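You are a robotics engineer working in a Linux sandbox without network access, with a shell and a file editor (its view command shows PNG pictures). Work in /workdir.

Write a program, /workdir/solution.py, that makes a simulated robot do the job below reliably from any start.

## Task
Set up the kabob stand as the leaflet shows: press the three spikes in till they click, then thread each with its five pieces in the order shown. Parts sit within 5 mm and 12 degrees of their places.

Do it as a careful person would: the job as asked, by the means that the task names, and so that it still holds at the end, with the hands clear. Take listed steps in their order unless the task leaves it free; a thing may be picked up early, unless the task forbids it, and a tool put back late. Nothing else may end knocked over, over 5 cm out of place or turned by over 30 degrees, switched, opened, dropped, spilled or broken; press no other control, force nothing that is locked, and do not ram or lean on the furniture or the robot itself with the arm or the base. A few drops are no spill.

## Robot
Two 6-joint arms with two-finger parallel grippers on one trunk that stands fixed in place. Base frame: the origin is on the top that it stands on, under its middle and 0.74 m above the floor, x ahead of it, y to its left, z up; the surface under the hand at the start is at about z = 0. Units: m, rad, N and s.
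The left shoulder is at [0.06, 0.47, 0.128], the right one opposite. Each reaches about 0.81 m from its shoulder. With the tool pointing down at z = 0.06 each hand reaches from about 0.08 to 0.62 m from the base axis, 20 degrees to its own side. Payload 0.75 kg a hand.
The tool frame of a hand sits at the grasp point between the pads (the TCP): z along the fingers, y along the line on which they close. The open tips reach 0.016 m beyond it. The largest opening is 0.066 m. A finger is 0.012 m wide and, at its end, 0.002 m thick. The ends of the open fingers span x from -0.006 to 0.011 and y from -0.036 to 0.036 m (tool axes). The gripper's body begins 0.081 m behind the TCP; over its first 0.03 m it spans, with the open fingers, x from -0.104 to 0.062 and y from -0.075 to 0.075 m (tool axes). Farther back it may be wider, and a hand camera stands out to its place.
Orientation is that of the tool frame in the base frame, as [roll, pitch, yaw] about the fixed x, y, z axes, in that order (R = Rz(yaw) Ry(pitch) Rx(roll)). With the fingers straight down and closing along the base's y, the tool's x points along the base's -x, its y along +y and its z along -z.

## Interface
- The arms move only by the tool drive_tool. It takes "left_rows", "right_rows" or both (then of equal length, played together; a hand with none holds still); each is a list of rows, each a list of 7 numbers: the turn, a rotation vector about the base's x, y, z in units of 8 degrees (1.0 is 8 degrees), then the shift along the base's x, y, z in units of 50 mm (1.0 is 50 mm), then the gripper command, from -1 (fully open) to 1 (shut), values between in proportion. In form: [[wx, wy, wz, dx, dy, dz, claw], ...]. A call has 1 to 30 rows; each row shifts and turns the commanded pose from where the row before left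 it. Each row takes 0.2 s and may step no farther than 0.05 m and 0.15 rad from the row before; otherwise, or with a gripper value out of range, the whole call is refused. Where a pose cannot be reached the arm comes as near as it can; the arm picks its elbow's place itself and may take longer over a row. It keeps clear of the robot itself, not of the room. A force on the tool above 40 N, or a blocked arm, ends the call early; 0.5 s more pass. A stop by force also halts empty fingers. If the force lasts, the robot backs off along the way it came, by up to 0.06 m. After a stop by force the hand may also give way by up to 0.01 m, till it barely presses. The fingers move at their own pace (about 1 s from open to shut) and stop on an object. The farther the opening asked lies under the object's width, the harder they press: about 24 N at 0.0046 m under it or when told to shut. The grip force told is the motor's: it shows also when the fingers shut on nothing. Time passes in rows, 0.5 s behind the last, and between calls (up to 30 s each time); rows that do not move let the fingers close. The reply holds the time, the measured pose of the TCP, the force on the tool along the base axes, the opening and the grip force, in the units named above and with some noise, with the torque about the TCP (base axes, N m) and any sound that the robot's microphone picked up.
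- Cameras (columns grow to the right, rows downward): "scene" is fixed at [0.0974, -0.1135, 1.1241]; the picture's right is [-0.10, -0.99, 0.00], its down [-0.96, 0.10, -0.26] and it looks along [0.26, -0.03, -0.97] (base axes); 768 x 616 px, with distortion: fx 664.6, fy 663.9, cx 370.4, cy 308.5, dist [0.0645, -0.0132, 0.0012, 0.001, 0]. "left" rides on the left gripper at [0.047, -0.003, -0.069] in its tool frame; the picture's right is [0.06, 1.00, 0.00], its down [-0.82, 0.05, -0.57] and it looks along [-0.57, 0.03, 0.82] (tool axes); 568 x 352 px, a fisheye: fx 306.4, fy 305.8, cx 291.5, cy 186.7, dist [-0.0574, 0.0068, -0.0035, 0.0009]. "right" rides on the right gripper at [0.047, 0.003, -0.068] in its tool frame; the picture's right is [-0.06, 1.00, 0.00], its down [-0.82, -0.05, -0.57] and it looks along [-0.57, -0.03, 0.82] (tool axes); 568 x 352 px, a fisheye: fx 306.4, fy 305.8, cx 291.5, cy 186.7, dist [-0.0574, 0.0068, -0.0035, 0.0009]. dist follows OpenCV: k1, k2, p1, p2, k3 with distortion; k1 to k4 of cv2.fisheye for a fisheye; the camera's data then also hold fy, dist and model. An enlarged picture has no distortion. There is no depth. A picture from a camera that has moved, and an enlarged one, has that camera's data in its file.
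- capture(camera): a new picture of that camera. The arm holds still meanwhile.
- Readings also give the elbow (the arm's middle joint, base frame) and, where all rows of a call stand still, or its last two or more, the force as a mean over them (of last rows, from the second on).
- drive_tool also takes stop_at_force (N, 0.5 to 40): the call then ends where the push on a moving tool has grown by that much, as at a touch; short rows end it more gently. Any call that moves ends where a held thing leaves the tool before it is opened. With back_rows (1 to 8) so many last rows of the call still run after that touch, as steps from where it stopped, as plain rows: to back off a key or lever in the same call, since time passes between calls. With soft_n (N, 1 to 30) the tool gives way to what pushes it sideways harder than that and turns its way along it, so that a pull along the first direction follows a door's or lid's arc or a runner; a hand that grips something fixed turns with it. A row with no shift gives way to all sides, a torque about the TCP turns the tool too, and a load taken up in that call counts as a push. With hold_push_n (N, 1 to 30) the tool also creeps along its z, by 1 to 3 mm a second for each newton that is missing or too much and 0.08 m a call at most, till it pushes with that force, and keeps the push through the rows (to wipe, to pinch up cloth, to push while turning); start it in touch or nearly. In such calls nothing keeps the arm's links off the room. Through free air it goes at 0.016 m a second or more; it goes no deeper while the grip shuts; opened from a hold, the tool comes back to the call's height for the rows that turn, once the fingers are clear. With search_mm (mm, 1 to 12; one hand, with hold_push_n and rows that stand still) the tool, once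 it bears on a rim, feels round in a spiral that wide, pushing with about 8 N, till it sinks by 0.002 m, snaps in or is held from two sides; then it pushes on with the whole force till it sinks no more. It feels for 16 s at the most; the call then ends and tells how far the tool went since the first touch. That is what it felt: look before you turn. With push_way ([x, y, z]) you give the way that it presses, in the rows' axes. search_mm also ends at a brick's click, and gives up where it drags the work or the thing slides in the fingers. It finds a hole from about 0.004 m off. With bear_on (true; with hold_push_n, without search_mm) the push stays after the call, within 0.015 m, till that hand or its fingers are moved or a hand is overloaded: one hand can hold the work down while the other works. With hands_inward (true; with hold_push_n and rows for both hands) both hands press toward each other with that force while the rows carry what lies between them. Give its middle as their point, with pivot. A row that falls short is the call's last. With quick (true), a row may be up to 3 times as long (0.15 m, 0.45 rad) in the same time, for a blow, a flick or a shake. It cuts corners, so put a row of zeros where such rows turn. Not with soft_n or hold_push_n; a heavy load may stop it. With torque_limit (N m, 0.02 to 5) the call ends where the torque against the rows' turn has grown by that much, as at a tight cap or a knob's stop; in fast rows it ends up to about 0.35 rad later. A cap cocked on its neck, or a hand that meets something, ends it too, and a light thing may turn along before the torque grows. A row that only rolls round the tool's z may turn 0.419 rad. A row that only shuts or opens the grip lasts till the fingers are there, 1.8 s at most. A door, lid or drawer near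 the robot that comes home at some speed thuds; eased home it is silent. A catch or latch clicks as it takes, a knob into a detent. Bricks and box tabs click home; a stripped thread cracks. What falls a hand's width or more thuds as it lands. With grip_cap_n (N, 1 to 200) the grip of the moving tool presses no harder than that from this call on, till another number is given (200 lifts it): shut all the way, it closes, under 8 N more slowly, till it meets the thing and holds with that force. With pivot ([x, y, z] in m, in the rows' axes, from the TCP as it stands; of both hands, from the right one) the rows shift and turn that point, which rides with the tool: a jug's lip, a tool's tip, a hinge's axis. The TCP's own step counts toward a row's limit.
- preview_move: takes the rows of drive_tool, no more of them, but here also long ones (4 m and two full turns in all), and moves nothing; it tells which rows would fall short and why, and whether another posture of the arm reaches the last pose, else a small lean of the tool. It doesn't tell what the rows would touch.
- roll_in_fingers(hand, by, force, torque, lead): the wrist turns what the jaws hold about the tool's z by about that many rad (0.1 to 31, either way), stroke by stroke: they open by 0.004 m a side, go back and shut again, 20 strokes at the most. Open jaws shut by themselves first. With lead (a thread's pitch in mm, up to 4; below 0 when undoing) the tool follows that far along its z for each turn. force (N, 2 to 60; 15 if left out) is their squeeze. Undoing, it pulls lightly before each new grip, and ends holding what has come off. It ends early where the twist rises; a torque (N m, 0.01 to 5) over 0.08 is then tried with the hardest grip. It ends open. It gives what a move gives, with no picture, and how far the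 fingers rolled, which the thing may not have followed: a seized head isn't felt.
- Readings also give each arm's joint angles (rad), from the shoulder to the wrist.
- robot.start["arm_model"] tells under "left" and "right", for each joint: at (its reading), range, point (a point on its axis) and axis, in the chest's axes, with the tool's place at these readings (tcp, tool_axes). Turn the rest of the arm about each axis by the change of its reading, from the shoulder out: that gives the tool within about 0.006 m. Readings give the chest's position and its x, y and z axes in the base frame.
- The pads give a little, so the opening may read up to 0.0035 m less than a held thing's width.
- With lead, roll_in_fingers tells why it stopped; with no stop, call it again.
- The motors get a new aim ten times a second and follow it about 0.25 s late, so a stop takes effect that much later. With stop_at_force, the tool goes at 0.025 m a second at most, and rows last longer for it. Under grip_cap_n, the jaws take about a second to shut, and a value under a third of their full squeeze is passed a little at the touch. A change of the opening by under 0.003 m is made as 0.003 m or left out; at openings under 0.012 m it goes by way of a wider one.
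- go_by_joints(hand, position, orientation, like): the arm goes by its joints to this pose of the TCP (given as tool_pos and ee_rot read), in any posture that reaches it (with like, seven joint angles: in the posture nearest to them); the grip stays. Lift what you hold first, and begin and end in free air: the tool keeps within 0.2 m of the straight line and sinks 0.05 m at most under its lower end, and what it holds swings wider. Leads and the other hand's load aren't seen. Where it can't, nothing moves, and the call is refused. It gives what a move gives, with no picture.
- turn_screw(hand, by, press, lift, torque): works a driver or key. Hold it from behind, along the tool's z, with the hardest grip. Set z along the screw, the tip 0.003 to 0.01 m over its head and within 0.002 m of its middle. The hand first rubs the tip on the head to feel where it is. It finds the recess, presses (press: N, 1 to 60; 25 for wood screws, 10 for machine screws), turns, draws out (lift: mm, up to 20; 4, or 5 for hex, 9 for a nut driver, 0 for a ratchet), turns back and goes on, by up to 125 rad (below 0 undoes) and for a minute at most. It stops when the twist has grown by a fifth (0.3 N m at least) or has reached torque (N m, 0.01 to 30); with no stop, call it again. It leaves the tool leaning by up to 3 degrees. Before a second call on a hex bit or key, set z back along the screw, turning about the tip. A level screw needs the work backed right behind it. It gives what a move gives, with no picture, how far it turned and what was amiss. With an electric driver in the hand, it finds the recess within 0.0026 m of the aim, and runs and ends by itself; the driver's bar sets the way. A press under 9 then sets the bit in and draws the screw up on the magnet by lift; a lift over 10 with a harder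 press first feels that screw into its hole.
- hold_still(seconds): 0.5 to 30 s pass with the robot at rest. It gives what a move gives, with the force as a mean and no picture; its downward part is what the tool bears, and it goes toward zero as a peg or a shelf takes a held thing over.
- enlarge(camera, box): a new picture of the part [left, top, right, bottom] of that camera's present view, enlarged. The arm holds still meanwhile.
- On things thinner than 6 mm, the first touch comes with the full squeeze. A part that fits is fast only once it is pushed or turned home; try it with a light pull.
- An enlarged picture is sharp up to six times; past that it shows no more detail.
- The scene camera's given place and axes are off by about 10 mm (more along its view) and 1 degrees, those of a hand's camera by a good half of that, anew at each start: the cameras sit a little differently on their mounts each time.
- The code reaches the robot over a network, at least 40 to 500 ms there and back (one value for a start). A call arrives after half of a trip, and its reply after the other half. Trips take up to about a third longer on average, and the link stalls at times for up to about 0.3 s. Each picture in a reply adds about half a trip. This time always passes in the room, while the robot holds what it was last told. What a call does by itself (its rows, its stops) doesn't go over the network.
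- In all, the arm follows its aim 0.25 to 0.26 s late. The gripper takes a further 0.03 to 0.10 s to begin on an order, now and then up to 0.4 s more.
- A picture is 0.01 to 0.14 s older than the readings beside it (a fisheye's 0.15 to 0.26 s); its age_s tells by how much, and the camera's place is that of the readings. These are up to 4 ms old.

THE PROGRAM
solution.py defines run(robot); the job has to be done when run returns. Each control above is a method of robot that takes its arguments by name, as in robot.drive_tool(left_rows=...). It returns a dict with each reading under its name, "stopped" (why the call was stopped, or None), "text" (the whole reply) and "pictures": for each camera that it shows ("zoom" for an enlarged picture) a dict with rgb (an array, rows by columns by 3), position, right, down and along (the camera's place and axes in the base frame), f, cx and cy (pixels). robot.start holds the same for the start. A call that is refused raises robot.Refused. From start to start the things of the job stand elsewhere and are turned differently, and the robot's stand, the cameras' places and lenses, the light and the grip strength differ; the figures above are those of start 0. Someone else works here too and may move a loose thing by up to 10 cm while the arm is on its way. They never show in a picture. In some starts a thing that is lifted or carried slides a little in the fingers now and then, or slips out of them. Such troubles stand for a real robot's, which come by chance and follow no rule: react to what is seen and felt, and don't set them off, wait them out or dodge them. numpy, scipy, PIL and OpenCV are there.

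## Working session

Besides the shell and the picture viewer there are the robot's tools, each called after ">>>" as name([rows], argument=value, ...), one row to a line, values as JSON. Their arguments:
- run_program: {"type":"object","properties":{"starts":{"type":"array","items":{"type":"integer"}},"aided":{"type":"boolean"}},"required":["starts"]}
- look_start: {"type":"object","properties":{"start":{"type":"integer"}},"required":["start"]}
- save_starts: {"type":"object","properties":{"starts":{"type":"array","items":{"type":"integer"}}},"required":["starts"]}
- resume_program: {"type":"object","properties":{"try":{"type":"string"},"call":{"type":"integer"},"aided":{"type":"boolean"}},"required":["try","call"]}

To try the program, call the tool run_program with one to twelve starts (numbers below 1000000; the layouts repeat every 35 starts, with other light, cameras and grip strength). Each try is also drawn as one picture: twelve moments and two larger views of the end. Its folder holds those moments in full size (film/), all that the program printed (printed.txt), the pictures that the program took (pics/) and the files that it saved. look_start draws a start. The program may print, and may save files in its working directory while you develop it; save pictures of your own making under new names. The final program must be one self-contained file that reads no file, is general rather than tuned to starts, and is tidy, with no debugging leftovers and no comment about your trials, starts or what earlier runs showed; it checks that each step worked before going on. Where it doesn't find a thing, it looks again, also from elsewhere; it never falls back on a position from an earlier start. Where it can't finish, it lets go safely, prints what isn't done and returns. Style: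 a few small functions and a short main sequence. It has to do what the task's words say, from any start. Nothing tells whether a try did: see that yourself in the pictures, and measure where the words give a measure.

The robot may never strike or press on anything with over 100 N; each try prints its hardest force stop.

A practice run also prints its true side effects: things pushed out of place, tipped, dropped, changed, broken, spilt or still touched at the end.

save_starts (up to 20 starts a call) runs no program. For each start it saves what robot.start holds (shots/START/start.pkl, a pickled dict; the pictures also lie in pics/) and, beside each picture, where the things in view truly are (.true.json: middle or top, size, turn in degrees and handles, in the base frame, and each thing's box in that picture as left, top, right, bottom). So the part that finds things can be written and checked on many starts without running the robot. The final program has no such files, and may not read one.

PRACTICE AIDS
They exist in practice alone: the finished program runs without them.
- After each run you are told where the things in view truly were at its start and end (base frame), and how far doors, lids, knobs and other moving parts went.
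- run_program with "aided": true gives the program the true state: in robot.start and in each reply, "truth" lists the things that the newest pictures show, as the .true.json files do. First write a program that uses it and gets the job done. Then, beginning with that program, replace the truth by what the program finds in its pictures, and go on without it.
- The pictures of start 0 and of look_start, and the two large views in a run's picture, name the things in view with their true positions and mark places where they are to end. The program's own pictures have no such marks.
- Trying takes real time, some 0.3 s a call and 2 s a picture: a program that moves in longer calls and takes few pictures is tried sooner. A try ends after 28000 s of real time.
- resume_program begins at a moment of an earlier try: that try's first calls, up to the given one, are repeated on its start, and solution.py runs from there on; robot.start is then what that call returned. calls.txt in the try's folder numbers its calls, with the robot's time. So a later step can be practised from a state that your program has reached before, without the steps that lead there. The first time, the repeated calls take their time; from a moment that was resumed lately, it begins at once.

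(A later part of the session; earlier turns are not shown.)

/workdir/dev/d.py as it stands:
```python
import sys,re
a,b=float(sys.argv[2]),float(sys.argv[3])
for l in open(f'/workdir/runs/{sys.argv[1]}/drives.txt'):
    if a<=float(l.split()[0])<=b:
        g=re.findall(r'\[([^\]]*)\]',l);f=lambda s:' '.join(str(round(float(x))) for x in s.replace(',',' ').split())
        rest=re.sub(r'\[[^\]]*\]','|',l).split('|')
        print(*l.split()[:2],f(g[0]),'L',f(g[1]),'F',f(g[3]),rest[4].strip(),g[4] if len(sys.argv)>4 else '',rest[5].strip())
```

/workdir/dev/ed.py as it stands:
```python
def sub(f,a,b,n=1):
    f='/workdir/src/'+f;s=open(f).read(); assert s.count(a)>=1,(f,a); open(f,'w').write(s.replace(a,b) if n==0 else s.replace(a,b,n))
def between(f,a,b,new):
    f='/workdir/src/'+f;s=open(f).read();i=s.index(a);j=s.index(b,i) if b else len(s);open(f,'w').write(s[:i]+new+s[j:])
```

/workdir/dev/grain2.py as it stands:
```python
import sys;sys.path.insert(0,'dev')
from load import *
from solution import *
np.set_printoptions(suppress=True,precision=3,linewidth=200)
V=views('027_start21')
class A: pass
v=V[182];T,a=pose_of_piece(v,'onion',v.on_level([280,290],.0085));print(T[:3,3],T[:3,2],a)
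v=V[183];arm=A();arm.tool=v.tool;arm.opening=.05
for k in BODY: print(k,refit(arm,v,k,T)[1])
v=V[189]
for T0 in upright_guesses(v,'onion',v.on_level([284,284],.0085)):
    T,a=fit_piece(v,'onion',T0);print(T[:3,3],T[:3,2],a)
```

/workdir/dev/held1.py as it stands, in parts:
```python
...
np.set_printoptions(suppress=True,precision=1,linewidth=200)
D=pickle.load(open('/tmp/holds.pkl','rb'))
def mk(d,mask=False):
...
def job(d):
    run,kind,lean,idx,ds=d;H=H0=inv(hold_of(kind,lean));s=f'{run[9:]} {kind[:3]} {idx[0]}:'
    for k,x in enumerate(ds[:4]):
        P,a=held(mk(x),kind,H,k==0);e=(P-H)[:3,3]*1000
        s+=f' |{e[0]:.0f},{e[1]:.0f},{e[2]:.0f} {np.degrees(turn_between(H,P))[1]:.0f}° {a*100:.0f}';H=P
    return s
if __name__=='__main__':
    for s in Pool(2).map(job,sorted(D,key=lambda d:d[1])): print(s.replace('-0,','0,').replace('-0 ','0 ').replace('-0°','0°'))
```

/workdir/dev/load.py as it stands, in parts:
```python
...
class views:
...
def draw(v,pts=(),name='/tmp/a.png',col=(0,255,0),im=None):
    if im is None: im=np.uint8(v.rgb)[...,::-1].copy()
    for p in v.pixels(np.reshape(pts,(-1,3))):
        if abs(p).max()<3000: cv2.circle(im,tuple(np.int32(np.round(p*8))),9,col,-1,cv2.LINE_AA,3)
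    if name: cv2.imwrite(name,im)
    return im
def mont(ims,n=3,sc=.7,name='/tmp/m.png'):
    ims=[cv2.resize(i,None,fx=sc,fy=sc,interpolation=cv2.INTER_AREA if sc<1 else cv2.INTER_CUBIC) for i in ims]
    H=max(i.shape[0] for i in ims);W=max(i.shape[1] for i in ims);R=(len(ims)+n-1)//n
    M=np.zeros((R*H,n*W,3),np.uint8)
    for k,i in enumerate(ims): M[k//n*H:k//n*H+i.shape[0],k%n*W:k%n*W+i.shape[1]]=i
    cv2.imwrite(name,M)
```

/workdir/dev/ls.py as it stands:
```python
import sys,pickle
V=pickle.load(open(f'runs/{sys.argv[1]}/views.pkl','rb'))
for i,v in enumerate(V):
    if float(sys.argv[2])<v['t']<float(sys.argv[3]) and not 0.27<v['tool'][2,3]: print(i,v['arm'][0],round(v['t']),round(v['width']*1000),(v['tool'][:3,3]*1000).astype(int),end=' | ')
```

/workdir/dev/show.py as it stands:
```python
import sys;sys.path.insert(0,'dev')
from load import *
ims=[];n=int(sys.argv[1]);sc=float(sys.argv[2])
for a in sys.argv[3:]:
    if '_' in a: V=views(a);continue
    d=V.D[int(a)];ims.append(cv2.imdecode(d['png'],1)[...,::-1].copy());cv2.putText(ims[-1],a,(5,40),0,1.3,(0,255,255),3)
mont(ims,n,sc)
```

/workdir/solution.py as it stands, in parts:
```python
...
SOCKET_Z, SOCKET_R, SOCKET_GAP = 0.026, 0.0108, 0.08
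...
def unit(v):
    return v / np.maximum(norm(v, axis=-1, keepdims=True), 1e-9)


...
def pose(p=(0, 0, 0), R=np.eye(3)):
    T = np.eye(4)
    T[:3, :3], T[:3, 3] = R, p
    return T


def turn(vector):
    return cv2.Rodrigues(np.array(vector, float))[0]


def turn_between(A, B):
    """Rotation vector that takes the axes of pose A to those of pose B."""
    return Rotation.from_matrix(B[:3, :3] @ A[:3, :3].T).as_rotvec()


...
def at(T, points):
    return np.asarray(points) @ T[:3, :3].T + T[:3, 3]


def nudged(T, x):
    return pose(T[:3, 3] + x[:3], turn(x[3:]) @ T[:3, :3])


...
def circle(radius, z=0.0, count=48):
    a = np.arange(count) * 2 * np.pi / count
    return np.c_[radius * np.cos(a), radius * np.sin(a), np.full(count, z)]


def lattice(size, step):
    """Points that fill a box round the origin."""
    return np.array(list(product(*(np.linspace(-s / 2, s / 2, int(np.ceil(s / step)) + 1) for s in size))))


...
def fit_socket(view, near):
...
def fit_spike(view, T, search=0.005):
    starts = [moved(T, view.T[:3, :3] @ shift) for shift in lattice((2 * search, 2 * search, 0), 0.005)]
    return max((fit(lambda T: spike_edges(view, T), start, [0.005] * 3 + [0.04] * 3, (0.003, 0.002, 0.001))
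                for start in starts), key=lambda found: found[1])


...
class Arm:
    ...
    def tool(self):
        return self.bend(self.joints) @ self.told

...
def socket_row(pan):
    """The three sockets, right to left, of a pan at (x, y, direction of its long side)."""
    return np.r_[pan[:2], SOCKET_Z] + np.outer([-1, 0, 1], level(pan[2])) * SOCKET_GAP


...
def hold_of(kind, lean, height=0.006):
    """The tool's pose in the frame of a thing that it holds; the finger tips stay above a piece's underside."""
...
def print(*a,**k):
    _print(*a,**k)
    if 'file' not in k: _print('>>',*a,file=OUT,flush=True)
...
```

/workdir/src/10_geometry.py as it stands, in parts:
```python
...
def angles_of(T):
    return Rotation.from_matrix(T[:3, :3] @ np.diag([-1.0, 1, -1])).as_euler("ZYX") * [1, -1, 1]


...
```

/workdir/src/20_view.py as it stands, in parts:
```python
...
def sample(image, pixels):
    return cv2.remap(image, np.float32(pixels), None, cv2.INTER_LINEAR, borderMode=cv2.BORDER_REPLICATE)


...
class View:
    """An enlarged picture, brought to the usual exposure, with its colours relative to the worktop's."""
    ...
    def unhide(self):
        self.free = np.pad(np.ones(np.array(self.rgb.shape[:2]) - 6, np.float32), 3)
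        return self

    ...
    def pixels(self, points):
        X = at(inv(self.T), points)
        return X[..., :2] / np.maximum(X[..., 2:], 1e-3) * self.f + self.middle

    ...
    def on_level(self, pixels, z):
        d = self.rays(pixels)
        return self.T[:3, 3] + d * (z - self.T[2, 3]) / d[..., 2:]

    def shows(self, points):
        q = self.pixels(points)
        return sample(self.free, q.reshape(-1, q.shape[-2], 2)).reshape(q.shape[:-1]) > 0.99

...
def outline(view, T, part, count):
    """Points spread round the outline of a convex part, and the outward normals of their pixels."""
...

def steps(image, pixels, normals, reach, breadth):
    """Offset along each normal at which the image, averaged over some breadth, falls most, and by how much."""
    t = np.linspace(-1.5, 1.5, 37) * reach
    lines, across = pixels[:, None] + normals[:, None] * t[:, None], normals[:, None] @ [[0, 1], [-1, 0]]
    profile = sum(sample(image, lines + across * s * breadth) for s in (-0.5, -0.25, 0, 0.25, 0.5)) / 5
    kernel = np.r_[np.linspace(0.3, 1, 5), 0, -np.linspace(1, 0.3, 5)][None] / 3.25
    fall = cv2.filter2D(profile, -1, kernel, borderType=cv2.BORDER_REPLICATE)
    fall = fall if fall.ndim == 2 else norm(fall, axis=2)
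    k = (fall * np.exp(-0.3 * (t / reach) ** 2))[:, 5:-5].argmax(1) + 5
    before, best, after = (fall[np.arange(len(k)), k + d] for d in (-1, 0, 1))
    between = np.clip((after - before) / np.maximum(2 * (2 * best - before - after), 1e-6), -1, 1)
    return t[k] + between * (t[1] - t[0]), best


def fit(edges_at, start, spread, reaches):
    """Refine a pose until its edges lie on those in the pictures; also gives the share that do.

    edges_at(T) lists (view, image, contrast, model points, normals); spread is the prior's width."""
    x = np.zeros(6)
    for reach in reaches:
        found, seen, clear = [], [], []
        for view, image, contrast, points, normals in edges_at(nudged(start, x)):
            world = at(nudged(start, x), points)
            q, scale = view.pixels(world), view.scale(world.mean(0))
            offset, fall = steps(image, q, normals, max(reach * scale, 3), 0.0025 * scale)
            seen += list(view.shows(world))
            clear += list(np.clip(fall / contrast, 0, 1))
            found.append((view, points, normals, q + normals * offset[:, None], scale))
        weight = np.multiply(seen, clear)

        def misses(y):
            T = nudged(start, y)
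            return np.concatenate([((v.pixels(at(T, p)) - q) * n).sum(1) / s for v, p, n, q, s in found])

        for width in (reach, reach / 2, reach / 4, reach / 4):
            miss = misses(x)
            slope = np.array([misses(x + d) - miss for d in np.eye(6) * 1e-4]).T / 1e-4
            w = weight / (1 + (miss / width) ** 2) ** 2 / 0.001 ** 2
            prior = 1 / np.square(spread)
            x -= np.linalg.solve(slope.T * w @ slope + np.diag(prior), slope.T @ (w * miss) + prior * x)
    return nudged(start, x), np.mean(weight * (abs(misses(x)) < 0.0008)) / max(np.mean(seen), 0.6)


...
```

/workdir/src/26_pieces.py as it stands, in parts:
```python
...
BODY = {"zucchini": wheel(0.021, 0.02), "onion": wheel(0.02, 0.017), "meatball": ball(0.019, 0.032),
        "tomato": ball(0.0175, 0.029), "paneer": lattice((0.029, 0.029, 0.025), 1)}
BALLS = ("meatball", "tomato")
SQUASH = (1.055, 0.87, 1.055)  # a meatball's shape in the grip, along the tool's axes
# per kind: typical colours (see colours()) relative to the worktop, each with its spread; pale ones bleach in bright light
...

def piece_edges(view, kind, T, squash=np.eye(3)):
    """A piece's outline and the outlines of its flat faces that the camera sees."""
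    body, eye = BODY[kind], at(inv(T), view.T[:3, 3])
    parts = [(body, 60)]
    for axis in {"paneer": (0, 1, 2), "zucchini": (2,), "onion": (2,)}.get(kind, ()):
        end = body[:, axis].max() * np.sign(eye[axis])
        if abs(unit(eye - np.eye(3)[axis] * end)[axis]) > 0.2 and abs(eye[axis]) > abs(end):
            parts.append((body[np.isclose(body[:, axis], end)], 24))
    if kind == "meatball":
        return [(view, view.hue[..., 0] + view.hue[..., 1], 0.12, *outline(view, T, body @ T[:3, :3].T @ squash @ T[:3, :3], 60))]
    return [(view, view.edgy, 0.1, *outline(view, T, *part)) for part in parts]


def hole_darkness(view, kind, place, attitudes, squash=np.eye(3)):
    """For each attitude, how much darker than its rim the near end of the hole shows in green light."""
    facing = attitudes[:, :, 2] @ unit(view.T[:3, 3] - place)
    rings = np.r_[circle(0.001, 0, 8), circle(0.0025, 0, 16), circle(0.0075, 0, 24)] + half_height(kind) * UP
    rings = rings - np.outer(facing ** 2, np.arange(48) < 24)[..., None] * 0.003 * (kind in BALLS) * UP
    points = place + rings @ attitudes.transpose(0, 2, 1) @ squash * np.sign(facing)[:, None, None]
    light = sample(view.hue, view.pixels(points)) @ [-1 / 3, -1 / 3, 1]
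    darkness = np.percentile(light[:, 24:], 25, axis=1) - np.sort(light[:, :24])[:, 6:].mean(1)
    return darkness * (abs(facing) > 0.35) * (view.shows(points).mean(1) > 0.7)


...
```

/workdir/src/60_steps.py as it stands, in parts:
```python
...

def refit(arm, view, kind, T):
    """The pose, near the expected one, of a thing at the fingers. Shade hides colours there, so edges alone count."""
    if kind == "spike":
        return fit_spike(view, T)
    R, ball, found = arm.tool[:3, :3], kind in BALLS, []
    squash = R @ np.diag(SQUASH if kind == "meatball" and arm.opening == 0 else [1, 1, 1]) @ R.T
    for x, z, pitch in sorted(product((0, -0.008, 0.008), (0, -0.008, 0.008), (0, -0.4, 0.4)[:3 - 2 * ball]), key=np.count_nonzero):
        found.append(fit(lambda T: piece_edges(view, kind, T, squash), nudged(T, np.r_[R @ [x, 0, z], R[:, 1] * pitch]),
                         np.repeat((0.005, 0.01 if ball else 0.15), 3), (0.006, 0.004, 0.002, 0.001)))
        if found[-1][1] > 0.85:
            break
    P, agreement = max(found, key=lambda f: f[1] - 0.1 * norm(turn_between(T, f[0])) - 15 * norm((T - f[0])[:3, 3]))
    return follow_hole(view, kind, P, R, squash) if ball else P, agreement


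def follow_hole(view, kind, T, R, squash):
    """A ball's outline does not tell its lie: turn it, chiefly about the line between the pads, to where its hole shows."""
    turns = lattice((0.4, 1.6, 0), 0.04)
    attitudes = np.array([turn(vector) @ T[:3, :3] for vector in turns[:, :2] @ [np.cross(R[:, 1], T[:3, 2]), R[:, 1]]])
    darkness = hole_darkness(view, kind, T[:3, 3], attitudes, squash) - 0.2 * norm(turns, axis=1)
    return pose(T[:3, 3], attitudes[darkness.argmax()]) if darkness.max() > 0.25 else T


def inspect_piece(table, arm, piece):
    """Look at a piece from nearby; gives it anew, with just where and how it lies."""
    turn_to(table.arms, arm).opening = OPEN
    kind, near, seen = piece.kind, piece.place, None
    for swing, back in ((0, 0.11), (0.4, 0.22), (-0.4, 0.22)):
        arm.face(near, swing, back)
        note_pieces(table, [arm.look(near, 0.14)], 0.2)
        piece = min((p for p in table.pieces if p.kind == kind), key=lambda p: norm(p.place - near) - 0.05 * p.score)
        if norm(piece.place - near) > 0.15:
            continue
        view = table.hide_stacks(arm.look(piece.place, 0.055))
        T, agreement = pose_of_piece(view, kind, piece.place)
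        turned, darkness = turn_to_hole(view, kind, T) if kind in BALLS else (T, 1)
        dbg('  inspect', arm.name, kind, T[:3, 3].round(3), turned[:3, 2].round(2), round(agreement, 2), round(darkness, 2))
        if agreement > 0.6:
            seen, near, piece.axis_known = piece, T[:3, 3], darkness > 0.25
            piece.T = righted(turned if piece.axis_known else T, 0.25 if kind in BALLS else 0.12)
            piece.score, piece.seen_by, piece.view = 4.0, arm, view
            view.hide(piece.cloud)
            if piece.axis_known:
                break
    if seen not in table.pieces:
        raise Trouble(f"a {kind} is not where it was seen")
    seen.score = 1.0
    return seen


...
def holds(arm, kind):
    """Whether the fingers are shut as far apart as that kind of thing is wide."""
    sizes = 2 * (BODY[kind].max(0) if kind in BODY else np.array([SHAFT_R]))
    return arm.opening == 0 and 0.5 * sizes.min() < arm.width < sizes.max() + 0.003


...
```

```bash
cd /workdir && python3 - <<'E'
import sys;sys.path.insert(0,'dev')
from ed import *
between('20_view.py','def steps(','def fit(','''def steps(image, contrast, pixels, normals, reach, breadth):
    """Offset along each normal at which the image, averaged over some breadth, falls most, and how clearly (0 to 1)."""
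    t = np.linspace(-1.5, 1.5, 37) * reach
    lines, across = pixels[:, None] + normals[:, None] * t[:, None], normals[:, None] @ [[0, 1], [-1, 0]]
    profiles = [sample(image, lines + across * s * breadth) for s in (-0.5, -0.25, 0, 0.25, 0.5)]
    grain = np.median(norm(np.atleast_3d(profiles[1] - profiles[2])[:, ::4], axis=2))
    kernel = np.r_[np.linspace(0.3, 1, 5), 0, -np.linspace(1, 0.3, 5)][None] / 3.25
    fall = cv2.filter2D(sum(profiles) / 5, -1, kernel, borderType=cv2.BORDER_REPLICATE)
    fall = fall if fall.ndim == 2 else norm(fall, axis=2)
    k = (fall * np.exp(-0.3 * (t / reach) ** 2))[:, 5:-5].argmax(1) + 5
    before, best, after = (fall[np.arange(len(k)), k + d] for d in (-1, 0, 1))
    between = np.clip((after - before) / np.maximum(2 * (2 * best - before - after), 1e-6), -1, 1)
    return t[k] + between * (t[1] - t[0]), np.clip(best / max(contrast, 3 * grain), 0, 1)


''')
sub('20_view.py','offset, fall = steps(image, q,','offset, clarity = steps(image, contrast, q,')
sub('20_view.py','clear += list(np.clip(fall / contrast, 0, 1))','clear += list(clarity)')
between('60_steps.py','def refit(','def follow_hole','''def refit(arm, view, kind, T):
    """The pose, near the expected one, of a thing at the fingers. Shade hides colours there, so edges alone count."""
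    if kind == "spike":
        return fit_spike(view, T)
    H, view, held, ball = inv(arm.tool) @ T, copy(view), arm.opening == 0, kind in BALLS
    view.T, found = inv(arm.tool) @ view.T, []
    if held:
        view.unhide()
    squash = np.diag([1, SQUASH if kind == "meatball" and held else 1, 1])
    shifts = list(product((0, -0.007, 0.007), [0], (0, -0.007, 0.007)))
    for rolls, enough in ((0,), 0.8), ((-0.3, 0.3), 0):
        aside = 0.02 if held and len(rolls) == 1 else 0.15
        spread = [0.004, 0.002 if held else 0.004, 0.004] + ([0.01] * 3 if ball else [aside, 0.12, aside])
        for x in sorted(product(shifts, rolls, (0, -0.35, 0.35)[:3 - 2 * ball]), key=lambda x: np.count_nonzero(np.hstack(x))):
            found.append(fit(lambda P: piece_edges(view, kind, P, squash), nudged(H, np.hstack([*x, 0])), spread, (0.004, 0.002, 0.001)))
            if found[0][1] > 0.9:
                break
        P, agreement = max(found, key=lambda f: f[1] - 0.3 * norm(turn_between(H, f[0])) - 20 * norm((H - f[0])[:3, 3]))
        if agreement > enough or ball:
            break
    return arm.tool @ (follow_hole(view, kind, P, squash) if ball else P), agreement


''')
between('60_steps.py','def follow_hole','def inspect_piece','''def follow_hole(view, kind, H, squash):
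    """A ball's outline does not tell its lie: turn it, chiefly about the line between the pads, to where its hole shows."""
    turns, between_pads = lattice((0.4, 1.6, 0), 0.04), np.eye(3)[1]
    attitudes = np.array([turn(vector) @ H[:3, :3] for vector in turns[:, :2] @ [np.cross(between_pads, H[:3, 2]), between_pads]])
    darkness = hole_darkness(view, kind, H[:3, 3], attitudes, squash) - 0.2 * norm(turns, axis=1)
    return pose(H[:3, 3], attitudes[darkness.argmax()]) if darkness.max() > 0.25 else H


''')
sub('26_pieces.py',"SQUASH = (1.055, 0.87, 1.055)  # a meatball's shape in the grip, along the tool's axes","SQUASH = 0.87  # share of its width that a meatball keeps in the grip")
between('26_pieces.py','def piece_edges','def hole_darkness','''def piece_edges(view, kind, T, squash=np.eye(3)):
    """A piece's outline and the outlines of its flat faces that the camera sees."""
    body, eye = BODY[kind] @ T[:3, :3].T @ squash @ T[:3, :3], at(inv(T), view.T[:3, 3])
    if kind == "meatball" and squash[1, 1] == 1:
        return [(view, view.hue[..., 0] + view.hue[..., 1], 0.12, *outline(view, T, body, 60))]
    parts = [(body, 60)]
    for axis in {"paneer": (0, 1, 2), "zucchini": (2,), "onion": (2,)}.get(kind, ()):
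        end = body[:, axis].max() * np.sign(eye[axis])
        if abs(unit(eye - np.eye(3)[axis] * end)[axis]) > 0.2 and abs(eye[axis]) > abs(end):
            parts.append((body[abs(body[:, axis] - end) < 0.001], 24))
    return [(view, view.edgy, 0.1, *outline(view, T, *part)) for part in parts]


''')
E
./mk.sh; python3 dev/grain2.py; cat > dev/held4.py <<'E'
import sys;sys.path.insert(0,'dev')
from load import *
from solution import *
from multiprocessing import Pool
D=pickle.load(open('/tmp/holds.pkl','rb'))
class A: pass
def mk(d):
    T=d['T']
    v=View(dict(rgb=cv2.imdecode(d['png'],1),f=d['f'],cx=d['cx'],cy=d['cy'],position=T[:3,3],right=T[:3,0],down=T[:3,1],along=T[:3,2]),d['wood'])
    a=A();a.tool=d['tool'];a.opening=0;return a,v
def job(d):
    run,kind,lean,idx,ds=d;H=H0=inv(hold_of(kind,lean));s=f'{run[9:]} {kind[:3]} {idx[0]}:';lo=1
    for k,x in enumerate(ds[:4]):
        arm,v=mk(x);P,a=refit(arm,v,kind,arm.tool@H);P=inv(arm.tool)@P;e=(P-H)[:3,3]*1000;w=np.degrees(turn_between(H,P))
        s+=f' |{e[0]:.0f},{e[1]:.0f},{e[2]:.0f} {w[0]:.0f}/{w[1]:.0f}° {a*100:.0f}';H=P;lo=min(lo,a)
    return s if lo<.85 else ''
if __name__=='__main__':
    for s in Pool(2).map(job,sorted(D,key=lambda d:d[1])):
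        if s: print(re.sub(r'-0\b','0',s))
E
time python3 dev/held4.py
```

```text
[ 0.679 -0.13   0.007] [0.018 0.001 1.   ] 0.9858408570289612
zucchini 0.2138257473707199
onion 0.1803312599658966
meatball 0.21903729438781738
tomato 0.2280832976102829
paneer 0.176801398396492
[0.177 0.146 0.004] [ 0.008 -0.022  1.   ] 0.8942598700523376
[0.176 0.151 0.018] [-0.015  0.135  0.991] 0.7713848352432251
18 mea 112: |0,1,-3 -2/-5° 92 |0,0,0 0/0° 82 |-1,0,1 2/2° 89 |1,0,0 0/-11° 87
18 mea 183: |-2,0,-5 -4/-7° 90 |-1,1,1 6/5° 89 |1,0,0 -2/-2° 92 |-8,-2,-2 10/-30° 77
21 mea 92: |0,1,-2 0/0° 88 |0,0,0 0/0° 89 |1,0,-1 0/-2° 84 |-1,0,1 -4/-2° 93
21 mea 108: |-2,0,0 6/2° 90 |1,0,-2 -6/-7° 83 |0,0,0 2/5° 94 |0,0,-1 2/-16° 96
5 pan 362: |1,-2,-2 0/-1° 97 |1,0,0 0/0° 95 |0,0,0 0/-1° 88 |-6,1,1 -4/-5° 81
5 pan 416: |-2,2,1 0/-1° 97 |-2,-1,-2 0/-1° 94 |2,1,1 0/1° 97 |-10,0,-2 0/-11° 83
18 pan 147: |-1,0,-1 0/-1° 84 |0,1,-1 0/-1° 97 |1,0,1 0/0° 96 |0,0,-1 0/0° 99
18 tom 194: |-3,2,0 4/2° 81 |0,0,-1 -2/-7° 85 |0,0,0 2/2° 93 |0,0,0 0/-5° 88
21 tom 124: |-4,-1,1 0/0° 90 |-1,1,2 0/0° 88 |0,0,0 0/0° 92 |1,0,-2 2/-5° 84
real	0m8.866s
user	0m15.747s
sys	0m0.475s
```

```bash
cd /workdir && cat > dev/held5.py <<'E'
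from held4 import *
def job(d):
    run,kind,lean,idx,ds=d;H=H0=inv(hold_of(kind,lean));s=f'{run[9:]} {kind[:3]} {idx[0]}:'
    for k,x in enumerate(ds[:8]):
        arm,v=mk(x);P,a=refit(arm,v,kind,arm.tool@H);H=inv(arm.tool)@P
        dk=hole_darkness(v,kind,P[:3,3],P[None,:3,:3])[0]
        s+=f' {dk*100:.0f}'+('' if a>.75 else f'({a*100:.0f})')
    return s
if __name__=='__main__':
    print(' | '.join(Pool(2).map(job,sorted(D,key=lambda d:d[1]))))
E
python3 dev/held5.py
```

```text
5 mea 122: 27 5 -5 41 | 5 mea 330: 47 28 42 58 | 18 mea 96: 119 142 149 134 | 18 mea 112: 74 95 106 178 | 18 mea 183: 82 139 116 99 61 73 85 | 21 mea 92: -0 0 56 94 | 21 mea 108: 28 97 67 100 | 5 oni 71: -7 26 28 27 | 5 oni 338: 35 14 10 23 | 5 oni 354: -8 -29 -22 1 | 18 oni 73: -12 49 48 72 | 18 oni 123: 23 0 3 | 18 oni 139: -13 -28 -27 -24 | 21 oni 73: -28 10 10 36 | 21 oni 116: -8 -14 -4 22 | 21 oni 194: -43 -34 -35 -12 | 5 pan 148: 25 20 53 20 | 5 pan 362: -14 8 14 -1 0(71) -0(70) 8(67) | 5 pan 400: 58 47 35 26 | 5 pan 416: 33 2 -1 -12 -2 -2 -17 10 | 18 pan 104: 25 49 46 49 | 18 pan 147: 44 23 25 26 | 18 pan 163: 42 8 -1 1 | 21 pan 100: 10 3 7 9 | 21 pan 202: -6 -23 -12 -2 -5 -4 | 21 pan 221: 39 12 13 7 | 5 tom 346: -4 59 62 58 | 5 tom 430: 5 15 8 13 | 5 tom 452: 61 9 12 11 | 18 tom 131: 28 91 105 116 | 18 tom 175: 37 29 18 21 | 18 tom 194: 34 31 31 41 | 21 tom 124: -0 0 -0 66 | 5 zuc 63: 16 -23 -22 -3 | 5 zuc 79: 19 4 0 17 | 5 zuc 408: 24 17 14 6 | 18 zuc 65: 11 -9 -11 18 | 18 zuc 85: 11 21 28 | 18 zuc 155: 36 24 21 -9 | 21 zuc 63: 25 -18 -21 8 | 21 zuc 84: -11 17 16 32 | 21 zuc 229: 27 20 22 21
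```

```bash
cd /workdir && grep -n "socket" runs/027_start*/log.txt | cut -c1-90; python3 dev/ls.py 027_start29 0 2000 | cut -c1-1500; python3 dev/show.py 2 0.9 027_start29 59 78
```

```text
runs/027_start18/log.txt:9:  socket [-0.6  2.2  1.3] 1.0
runs/027_start18/log.txt:18:  socket [-1.7  3.7 -1.3] 1.0
runs/027_start18/log.txt:20:  socket [-2.9  6.4  5.2] 1.0
runs/027_start18/log.txt:22:  socket [-3.7  7.1  4.7] 1.0
runs/027_start18/log.txt:29:  socket [-4.   6.9  1.9] 1.0
runs/027_start21/log.txt:9:  socket [-4.1 -0.   3.3] 0.94
runs/027_start21/log.txt:17:  socket [-3.9 -0.3  3.3] 0.95
runs/027_start21/log.txt:25:  socket [-3.8 -0.9  3.6] 0.93
runs/027_start21/log.txt:235:>> not done at the right socket: tomato
runs/027_start21/log.txt:236:>> not done at the middle socket: meatball
runs/027_start21/log.txt:237:>> not done at the left socket: paneer, tomato
runs/027_start29/log.txt:9:  socket [-3.5  1.6  3.6] 1.0
runs/027_start29/log.txt:17:  socket [-7.5 -0.   2.1] 1.0
runs/027_start29/log.txt:25:  socket [-1.3 -1.1 -0.6] 0.56
runs/027_start29/log.txt:26:>> the socket is not where it was; looking again
runs/027_start29/log.txt:32:  socket [-1.2 -1.4 -0.1] 0.59
runs/027_start29/log.txt:33:>> the socket is not where it was; looking again
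runs/027_start29/log.txt:46:>> not done at the right socket: zucchini, meatball, onion, pa
runs/027_start29/log.txt:47:>> not done at the middle socket: onion, paneer, tomato, zucch
runs/027_start29/log.txt:48:>> not done at the left socket: spike, zucchini, meatball, oni
runs/027_start5/log.txt:10:  socket [0.4 0.7 1.9] 1.0
runs/027_start5/log.txt:17:  socket [0.9 0.7 1.2] 1.0
runs/027_start5/log.txt:25:  socket [ 0.8 -0.   1.3] 1.0
0 r 10 66 [ 306 -239  265] | 1 r 10 66 [ 306 -239  265] | 2 r 15 66 [ 261 -146  240] | 3 r 15 66 [ 261 -146  240] | 6 r 24 66 [ 238 -312  236] | 7 r 24 66 [ 238 -312  236] | 10 r 32 66 [ 385 -272  242] | 11 r 32 66 [ 385 -272  242] | 14 r 41 66 [ 411 -143  235] | 15 r 41 66 [ 411 -143  235] | 16 l 50 66 [268  43 261] | 17 l 50 66 [268  43 261] | 18 l 54 66 [397  71 243] | 19 l 54 66 [397  71 243] | 22 l 64 66 [230 111 245] | 23 l 64 66 [230 111 245] | 26 l 72 66 [192 -34 239] | 27 l 72 66 [192 -34 239] | 30 l 81 66 [290   0 229] | 31 l 81 66 [290   0 229] | 48 r 149 66 [ 309 -157  241] | 49 r 158 24 [449  34  85] | 50 r 165 4 [451  33 124] | 51 r 178 4 [ 371 -253   79] | 52 r 202 66 [ 290 -146  245] | 53 r 213 24 [453 103  82] | 54 r 225 5 [452 101 124] | 55 r 239 5 [ 368 -170   77] | 56 l 263 66 [296 292 242] | 57 l 273 24 [466 171  86] | 58 l 284 4 [467 167 123] | 59 l 295 5 [370 -86  80] | 76 l 388 24 [464 166  85] | 77 l 397 5 [467 170 122] | 78 l 408 5 [369 -88  77] | 95 l 503 25 [466 174  82] | 112 l 576 25 [465 169  83] | 129 l 649 24 [466 172  83] | 146 l 721 24 [465 168  81] | 
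```

View /tmp/m.png

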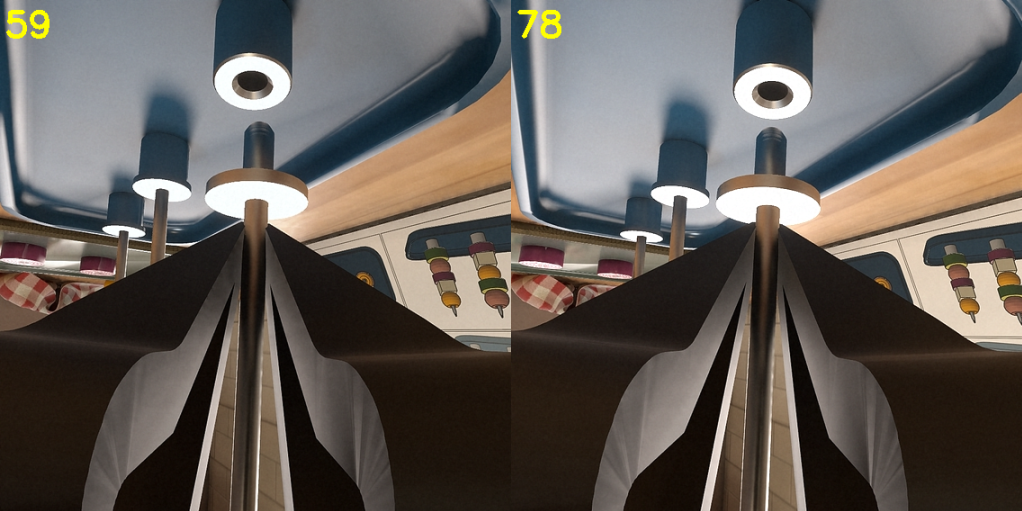

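```bash
cd /workdir && sed -n 5,32p runs/027_start18/log.txt | cut -c1-100; cat > dev/sock1.py <<'E'
import sys;sys.path.insert(0,'dev')
from load import *
from solution import *
np.set_printoptions(suppress=True,precision=1,linewidth=200)
ims=[]
for run in ('027_start5','027_start18','027_start21','027_start29'):
    V=views(run);pan=pickle.load(open(f'runs/{run}/log.pkl','rb'))['pan'];row=socket_row(pan)
    for i,d in enumerate(V.D):
        k=norm((row-d['tool'][:3,3])[:,:2],axis=1)
        if d['width']<.008 and k.min()<.03 and d['tool'][2,3]<.11:
            v=V[i].unhide();near=row[k.argmin()];rim=circle(SOCKET_R);s=f'{run[9:]} {i}'
            A=max((fit_socket(v,near+e) for e in lattice((.01,.01,0),.005)),key=lambda f:f[1])
            B=max((fit(lambda T:[(v,v.edgy,.1,*outline(v,T,rim,40))],pose(near+e),[.01]*3+[.1]*3,[.004,.002,.001]) for e in lattice((.01,.01,0),.005)),key=lambda f:f[1])
            C=max((fit(lambda T:[(v,v.edgy,.1,*outline(v,T,rim,40)),(v,v.edgy,.1,*outline(v,T,circle(.0062),16))],pose(near+e),[.01]*3+[.03]*3,[.003,.002,.001]) for e in lattice((.01,.01,0),.005)),key=lambda f:f[1])
            print(s,(A[0]-near)*1000,round(A[1],2),(B[0][:3,3]-near)*1000,round(B[1],2),(C[0][:3,3]-near)*1000,round(C[1],2))
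            im=draw(v,at(C[0],np.r_[rim[::2],circle(.0062,0,12)]),None);c=np.int32(v.pixels(near));im=cv2.copyMakeBorder(im,200,200,200,200,0);r=80
            ims.append(im[c[1]+200-r:c[1]+200+r,c[0]+200-r:c[0]+200+r])
mont(ims,8,1)
E
python3 dev/sock1.py
```

```text
  pregrasp [0.2 1.7 0.1] 0.9
  grip [ 0.2 -0.7 -0.7] 0.0047 27.4
  in hand [-0.8  0.7 -1.8] [-0.  -1.1  0. ] 0.74 0.0047
  in hand [-0.   0.4 -0.9] [-0.  -0.4  0. ] 0.67 0.0047
  socket [-0.6  2.2  1.3] 1.0
  pressed True [-4.1  9.8 23.4] [ 0.3073 -0.0615  0.0477]
  inspect spike left [-0.0025 -0.0008 -0.0023] [-0.003 -0.     1.   ] 0.9
  inspect spike left [-0.0002 -0.0019  0.0018] [-0.009  0.004  1.   ] 0.88
SPIKE 1 1 left [-10.  46.  -0.]
  pregrasp [0.7 2.3 0.3] 0.88
  grip [-1.2 -0.4 -1.4] 0.0043 28.4
  in hand [-0.3  0.6 -0.4] [ 0.4 -0.5 -0.4] 0.69 0.0043
  in hand [ 0.3  0.5 -0.4] [-0.1 -0.7  0.1] 0.8 0.0043
  socket [-1.7  3.7 -1.3] 1.0
  in hand [ 0.  -0.1 -2.2] [-0.3 -1.6  0.3] 0.64 0.0047
  socket [-2.9  6.4  5.2] 1.0
  in hand [-0.5 -0.   0.5] [-0.1 -1.4  0.1] 0.68 0.0047
  socket [-3.7  7.1  4.7] 1.0
  pressed True [-2.7  5.4 21.5] [0.3051 0.0248 0.0496]
SPIKE 2 2 left [-10.  46.  -0.]
  pregrasp [-1.2  5.8  2.2] 0.9
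  grip [ 0.2  0.6 -0.7] 0.0043 28.4
  in hand [-1.8  0.2 -3.1] [ 0.1 -1.6 -0.1] 0.63 0.0047
  in hand [ 0.4  1.  -0.4] [ 0.2 -1.6 -0.2] 0.67 0.0047
  socket [-4.   6.9  1.9] 1.0
  pressed True [-6.8  9.2 18. ] [0.3083 0.1035 0.0478]
  inspect right zucchini [ 0.425 -0.319  0.011] [0.03 0.01 1.  ] 0.98 1
PIECE 0 0 zucchini right [71. 34.  0.] direct 338.1
5 52 [0.6 0.3 1.5] 1.0 [0.8 0.1 1.4] 1.0 [0.4 0.8 2. ] 0.82
5 55 [1.  0.3 0.9] 1.0 [1.  0.4 1. ] 1.0 [0.8 1.3 1.7] 0.78
5 59 [ 1.  -0.8  0.7] 1.0 [ 0.9 -0.6  0.9] 1.0 [0.7 0.1 1.4] 0.81
18 51 [-0.4  1.8  0.9] 1.0 [-0.2  1.5  0.7] 1.0 [ 1.1 -0.3 -0.5] 0.84
18 56 [-1.4  3.3 -1.6] 1.0 [-1.4  3.3 -1.7] 1.0 [ 1.3  0.1 -4.1] 0.89
18 57 [-2.5  5.9  4.7] 1.0 [-1.4  4.5  3.3] 1.0 [-2.7  6.1  4.7] 0.86
18 58 [-2.9  6.1  3.6] 1.0 [-2.2  5.2  2.6] 1.0 [-3.2  6.4  3.8] 0.86
18 61 [-3.8  6.5  1.5] 1.0 [-3.6  6.1  1.3] 1.0 [-4.1  7.   2.1] 0.79
21 51 [-3.9 -0.3  3. ] 0.95 [-3.5 -0.8  2.5] 1.0 [-3.9 -0.4  2.9] 0.83
21 55 [-4.  -0.2  3.4] 0.97 [-3.5 -0.7  2.8] 1.0 [-3.6 -0.6  2.9] 0.86
21 59 [-3.7 -1.   3.5] 0.96 [-2.9 -1.8  2.6] 0.96 [-3.5 -1.3  3.1] 0.81
29 51 [-3.3  1.7  3.4] 1.0 [-3.3  2.   3.2] 1.0 [-3.3  1.9  3.3] 0.82
29 55 [-7.3  0.1  1.9] 1.0 [-6.8  0.2  1.5] 1.0 [-6.9  0.2  1.6] 0.84
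29 59 [-1.1 -1.4 -0.9] 0.57 [ 1.  -5.5 -6.2] 0.78 [ 0.9 -5.3 -3.8] 0.91
29 78 [-0.9 -1.8 -0.4] 0.58 [ 1.2 -5.6 -5.5] 0.77 [ 1.1 -5.4 -3.1] 0.91
```

View /tmp/m.png

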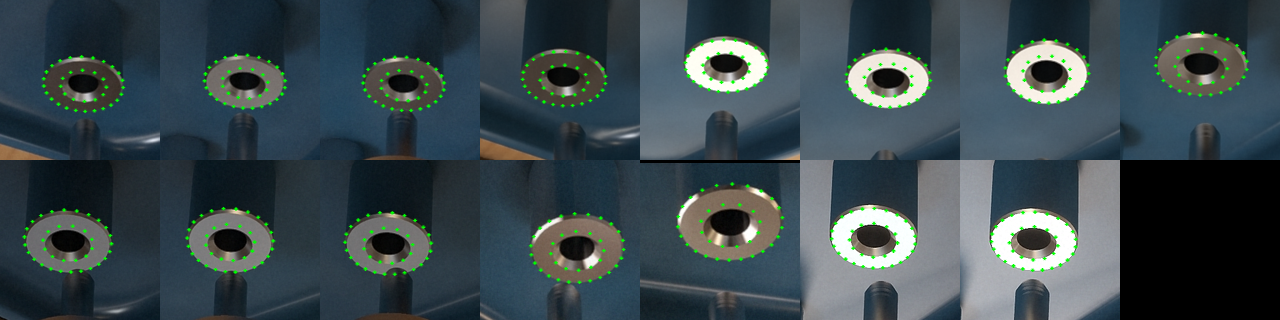

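```bash
cd /workdir && cat > dev/sock2.py <<'E'
import sys;sys.path.insert(0,'dev')
from load import *
from solution import *
np.set_printoptions(suppress=True,precision=1,linewidth=200)
S=[]
for run in ('023_start0','027_start5','027_start18','027_start21','027_start29'):
    V=views(run);pan=pickle.load(open(f'runs/{run}/log.pkl','rb'))['pan'];row=socket_row(pan)
    for i,d in enumerate(V.D):
        k=norm((row-d['tool'][:3,3])[:,:2],axis=1)
        if d['width']<.008 and k.min()<.03 and d['tool'][2,3]<.11: S.append((f'{run[9:]}/{i}',V[i].unhide(),row[k.argmin()]))
def f(v,near,r,h,mode):
    rim=np.r_[circle(r),circle(r,-h)];red=np.clip(v.hue[...,0]-v.hue[...,1]+.74,-1,.1)
    im={'red':red,'hue':np.ascontiguousarray(v.hue[...,:2]),'edgy':v.edgy}[mode]
    return max((fit(lambda T:[(v,im,.1,*outline(v,T,rim,40))],pose(near+e),[.01]*3+[.02]*3,[.004,.002,.001]) for e in lattice((.01,.01,0),.005)),key=lambda f:f[1])
if __name__=='__main__':
  print([s[0] for s in S])
  for mode,r,h in (('red',.0108,0),('red',.0108,.001),('red',.011,.001),('hue',.011,.001),('edgy',.011,.001)):
    R=[f(v,near,r,h,mode) for _,v,near in S]
    print(mode,r,h,np.array([(T[2,3]-.026)*1000 for T,a in R]),np.array([int(a*100) for T,a in R]))
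  ims=[]
  for k in (5,7,11,15,16):
    _,v,near=S[k];T,a=f(v,near,.011,.001,'hue');c=np.int32(v.pixels(T[:3,3]));im=cv2.copyMakeBorder(np.uint8(v.rgb)[...,::-1],200,200,200,200,0);r=56
    im=cv2.resize(im[c[1]+200-r:c[1]+200+r,c[0]+200-r:c[0]+200+r],None,fx=3,fy=3,interpolation=cv2.INTER_CUBIC)
    for p in v.pixels(at(T,np.r_[circle(.011,0,16),circle(.011,-.001,16)])): cv2.circle(im,tuple(np.int32((p-c+r+.5)*3)),1,(0,255,0),-1)
    ims.append(im)
  mont(ims,5,1)
E
python3 dev/sock2.py
```

```text
['0/3', '0/7', '0/11', '5/52', '5/55', '5/59', '18/51', '18/56', '18/57', '18/58', '18/61', '21/51', '21/55', '21/59', '29/51', '29/55', '29/59', '29/78']
red 0.0108 0 [ 2.  -1.9 -0.7  2.3  1.9  1.4  1.7 -0.8  5.8  4.6  2.3  3.5  3.8  4.2  3.9  2.2 -0.8  0.1] [100  99  95 100 100 100 100 100 100 100 100  95  96  93  99 100  57  58]
red 0.0108 0.001 [ 0.7 -3.3 -2.6  0.5  0.2 -0.3  0.  -2.5  4.5  3.5  0.7  1.9  2.3  2.4  2.5  0.7 -0.   0.3] [100  99  94 100 100 100 100 100 100 100 100  95  96  95  99 100  56  58]
red 0.011 0.001 [-0.3 -4.3 -3.8 -0.6 -0.9 -0.9 -1.1 -3.6  3.4  2.2 -0.3  1.   1.   1.4  1.3 -0.2 -1.9 -0.5] [100  99  93 100 100 100 100 100 100 100 100  94  96  95  99 100  56  57]
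hue 0.011 0.001 [-0.2 -4.2 -3.5 -0.3 -0.5 -0.7 -1.2 -3.5  3.5  2.2 -0.5  1.   1.   1.3  1.2 -0.5 -2.  -1.6] [100  90  81 100 100  99 100  99 100 100 100  94  95  93  97  98  55  54]
edgy 0.011 0.001 [-1.  -4.7 -4.5 -1.  -1.3 -1.4 -1.5 -4.8  2.2  0.9 -0.7  0.1  0.1  0.6  0.8 -0.8 -4.9 -4.1] [100 100  95 100 100  99 100 100 100 100 100  99 100  96 100 100  94  94]
```

View /tmp/m.png

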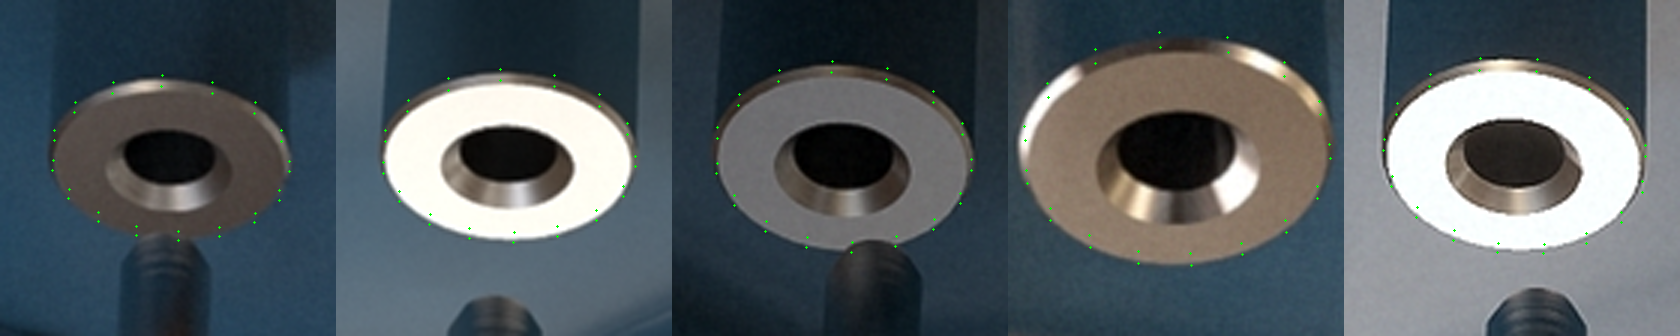

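```bash
cd /workdir && cat > dev/sock3.py <<'E'
from sock2 import *
ims=[]
for name,v,near in S:
    if name in ('18/51','18/56','18/57','18/58','0/7'):
        T,a=f(v,near,.011,.001,'hue');print(name,round(v.t),'cam',v.T[:3,3]*1000,'dist',round(norm(T[:3,3]-v.T[:3,3])*1000,1),'nominal',round(norm(near-v.T[:3,3])*1000,1),'plane',(v.on_level(v.pixels(T[:3,3]),.026)-near)*1000,'size',(T[:3,3]-near)*1000,'tool',np.degrees(angles_of(v.tool)),round(v.f))
        if name[:2]=='18' and name!='18/51':ims.append(draw(v,near+circle(.011,0,16),None))
mont(ims,3,.8)
E
python3 dev/sock3.py; python3 dev/d.py 027_start18 236 275 | cut -c1-150
```

```text
0/7 272 cam [298.9 -83.1  82.8] dist 109.1 nominal 103.7 plane [-0.2  3.  -0. ] size [ 3.5 -2.  -4.2] tool [-57.7  50.7   0.2] 401
18/51 181 cam [263.3  16.5  92.2] dist 114.9 nominal 112.7 plane [ 0.6  0.2 -0. ] size [ 1.4 -1.3 -1.2] tool [-61.   44.3  -0.2] 394
18/56 243 cam [249.5  90.1  89.5] dist 116.8 nominal 114.8 plane [-2.4  4.6 -0. ] size [ 0.9  0.7 -3.5] tool [-52.9  45.1   0.8] 404
18/57 252 cam [248.6  92.9  99.7] dist 117.7 nominal 122.9 plane [ 2.   0.6 -0. ] size [-1.   4.2  3.5] tool [-51.8  45.4   0. ] 395
18/58 259 cam [250.6  91.8 105.7] dist 120.1 nominal 124.9 plane [ 0.2  2.4 -0. ] size [-1.5  4.4  2.2] tool [-52.5  43.7  -0.2] 394
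237.1 l 305 26 272 L 0 -4 2 F -2 4 -2 0.0043 28.0  
238.3 l 309 20 211 L -2 -1 -5 F 0 0 2 0.0043 28.3  
239.0 l 307 23 203 L -3 -2 -4 F 0 -1 0 0.0043 27.9  
240.2 l 304 23 165 L -1 -2 -6 F 0 0 2 0.0043 28.5  
241.3 l 305 21 124 L 1 0 -5 F 0 -1 2 0.0043 28.0  
242.5 l 307 24 92 L 1 -1 -6 F 0 -1 1 0.0043 28.1  
243.3 l 307 24 76 L 2 -2 -5 F 0 0 0 0.0043 27.8  
244.5 l 307 25 70 L 1 -1 -5 F -1 -1 0 0.0043 28.2  
245.3 l 306 26 69 L 1 -1 -3 F 0 -2 0 0.0043 27.9  
246.1 l 307 25 66 L 0 0 -8 F 0 -1 3 0.0043 28.6  
247.1 l 306 25 58 L 0 1 -9 F 2 -3 3 0.0047 28.8  
247.8 l 306 25 56 L 0 2 -11 F -3 2 7 0.0047 28.1  
248.6 l 307 25 54 L 0 2 -13 F -2 1 7 0.0047 28.1  
249.4 l 307 25 54 L 0 4 -15 F -1 2 8 0.0047 27.7  
250.3 l 307 25 53 L 0 0 0 F 6 -13 -3 0.0047 27.7  
251.1 l 304 29 54 L 3 -4 15 F 6 -9 -10 0.0047 27.7  
252.0 l 307 27 86 L 3 -5 12 F 1 0 -2 0.0047 27.7  
253.1 l 305 25 87 L 4 -4 0 F -1 4 0 0.0047 27.6  
253.8 l 306 27 75 L 4 -3 0 F -1 3 0 0.0047 27.7  
254.6 l 308 26 71 L 1 -2 -4 F 0 0 2 0.0047 27.6  
255.3 l 308 26 66 L 0 -1 -7 F -1 1 6 0.0047 28.1  
256.1 l 308 25 66 L -2 1 -15 F -2 2 12 0.0047 27.6  
256.9 l 308 26 66 L 0 0 0 F 2 -4 0 0.0047 28.1  
257.6 l 305 30 70 L 3 -4 11 F 0 0 -3 0.0047 27.5  
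258.6 l 307 26 89 L 3 -4 12 F 0 0 -3 0.0047 28.2  
259.6 l 306 26 89 L 2 -2 -2 F -1 2 -1 0.0047 28.1  
260.4 l 307 28 78 L -1 -2 -6 F 0 0 1 0.0047 27.8  
261.1 l 305 28 74 L -1 -1 -6 F -1 -1 0 0.0047 28.4  
261.9 l 303 28 66 L 1 -1 -6 F 0 0 2 0.0047 28.0  
262.8 l 305 29 58 L 1 -1 -5 F 0 -1 3 0.0047 27.8  
263.6 l 305 28 55 L 1 -1 -5 F 1 1 1 0.0047 28.2  
264.6 l 305 28 52 L 1 -1 -6 F 0 0 2 0.0047 28.1  
265.5 l 305 28 50 L 1 -1 -7 F -3 2 4 0.0047 27.6  
266.5 l 305 28 49 L 0 0 -11 F -4 6 11 0.0047 27.5  
267.4 l 305 28 49 L -1 1 -15 F -4 7 14 0.0047 27.7  
268.4 l 306 28 49 L -2 3 -19 F -2 4 13 0.0047 28.2  
269.3 l 306 28 49 L -2 4 -23 F -4 9 18 0.0047 28.2  
270.3 l 306 27 49 L -3 6 -27 F -4 8 20 0.0047 27.8  
271.4 l 305 28 47 L -4 7 -29 F -3 5 22 0.0047 27.8  heard: snap
272.5 l 305 28 47 L 1 1 0 F 4 -9 -2 0.0047 27.2  
273.9 l 305 28 47 L 1 1 1 F 0 0 0 0.0238 0.1  
274.6 l 303 31 55 L 3 -3 8 F 0 -1 -2 0.0238 0.2  
```

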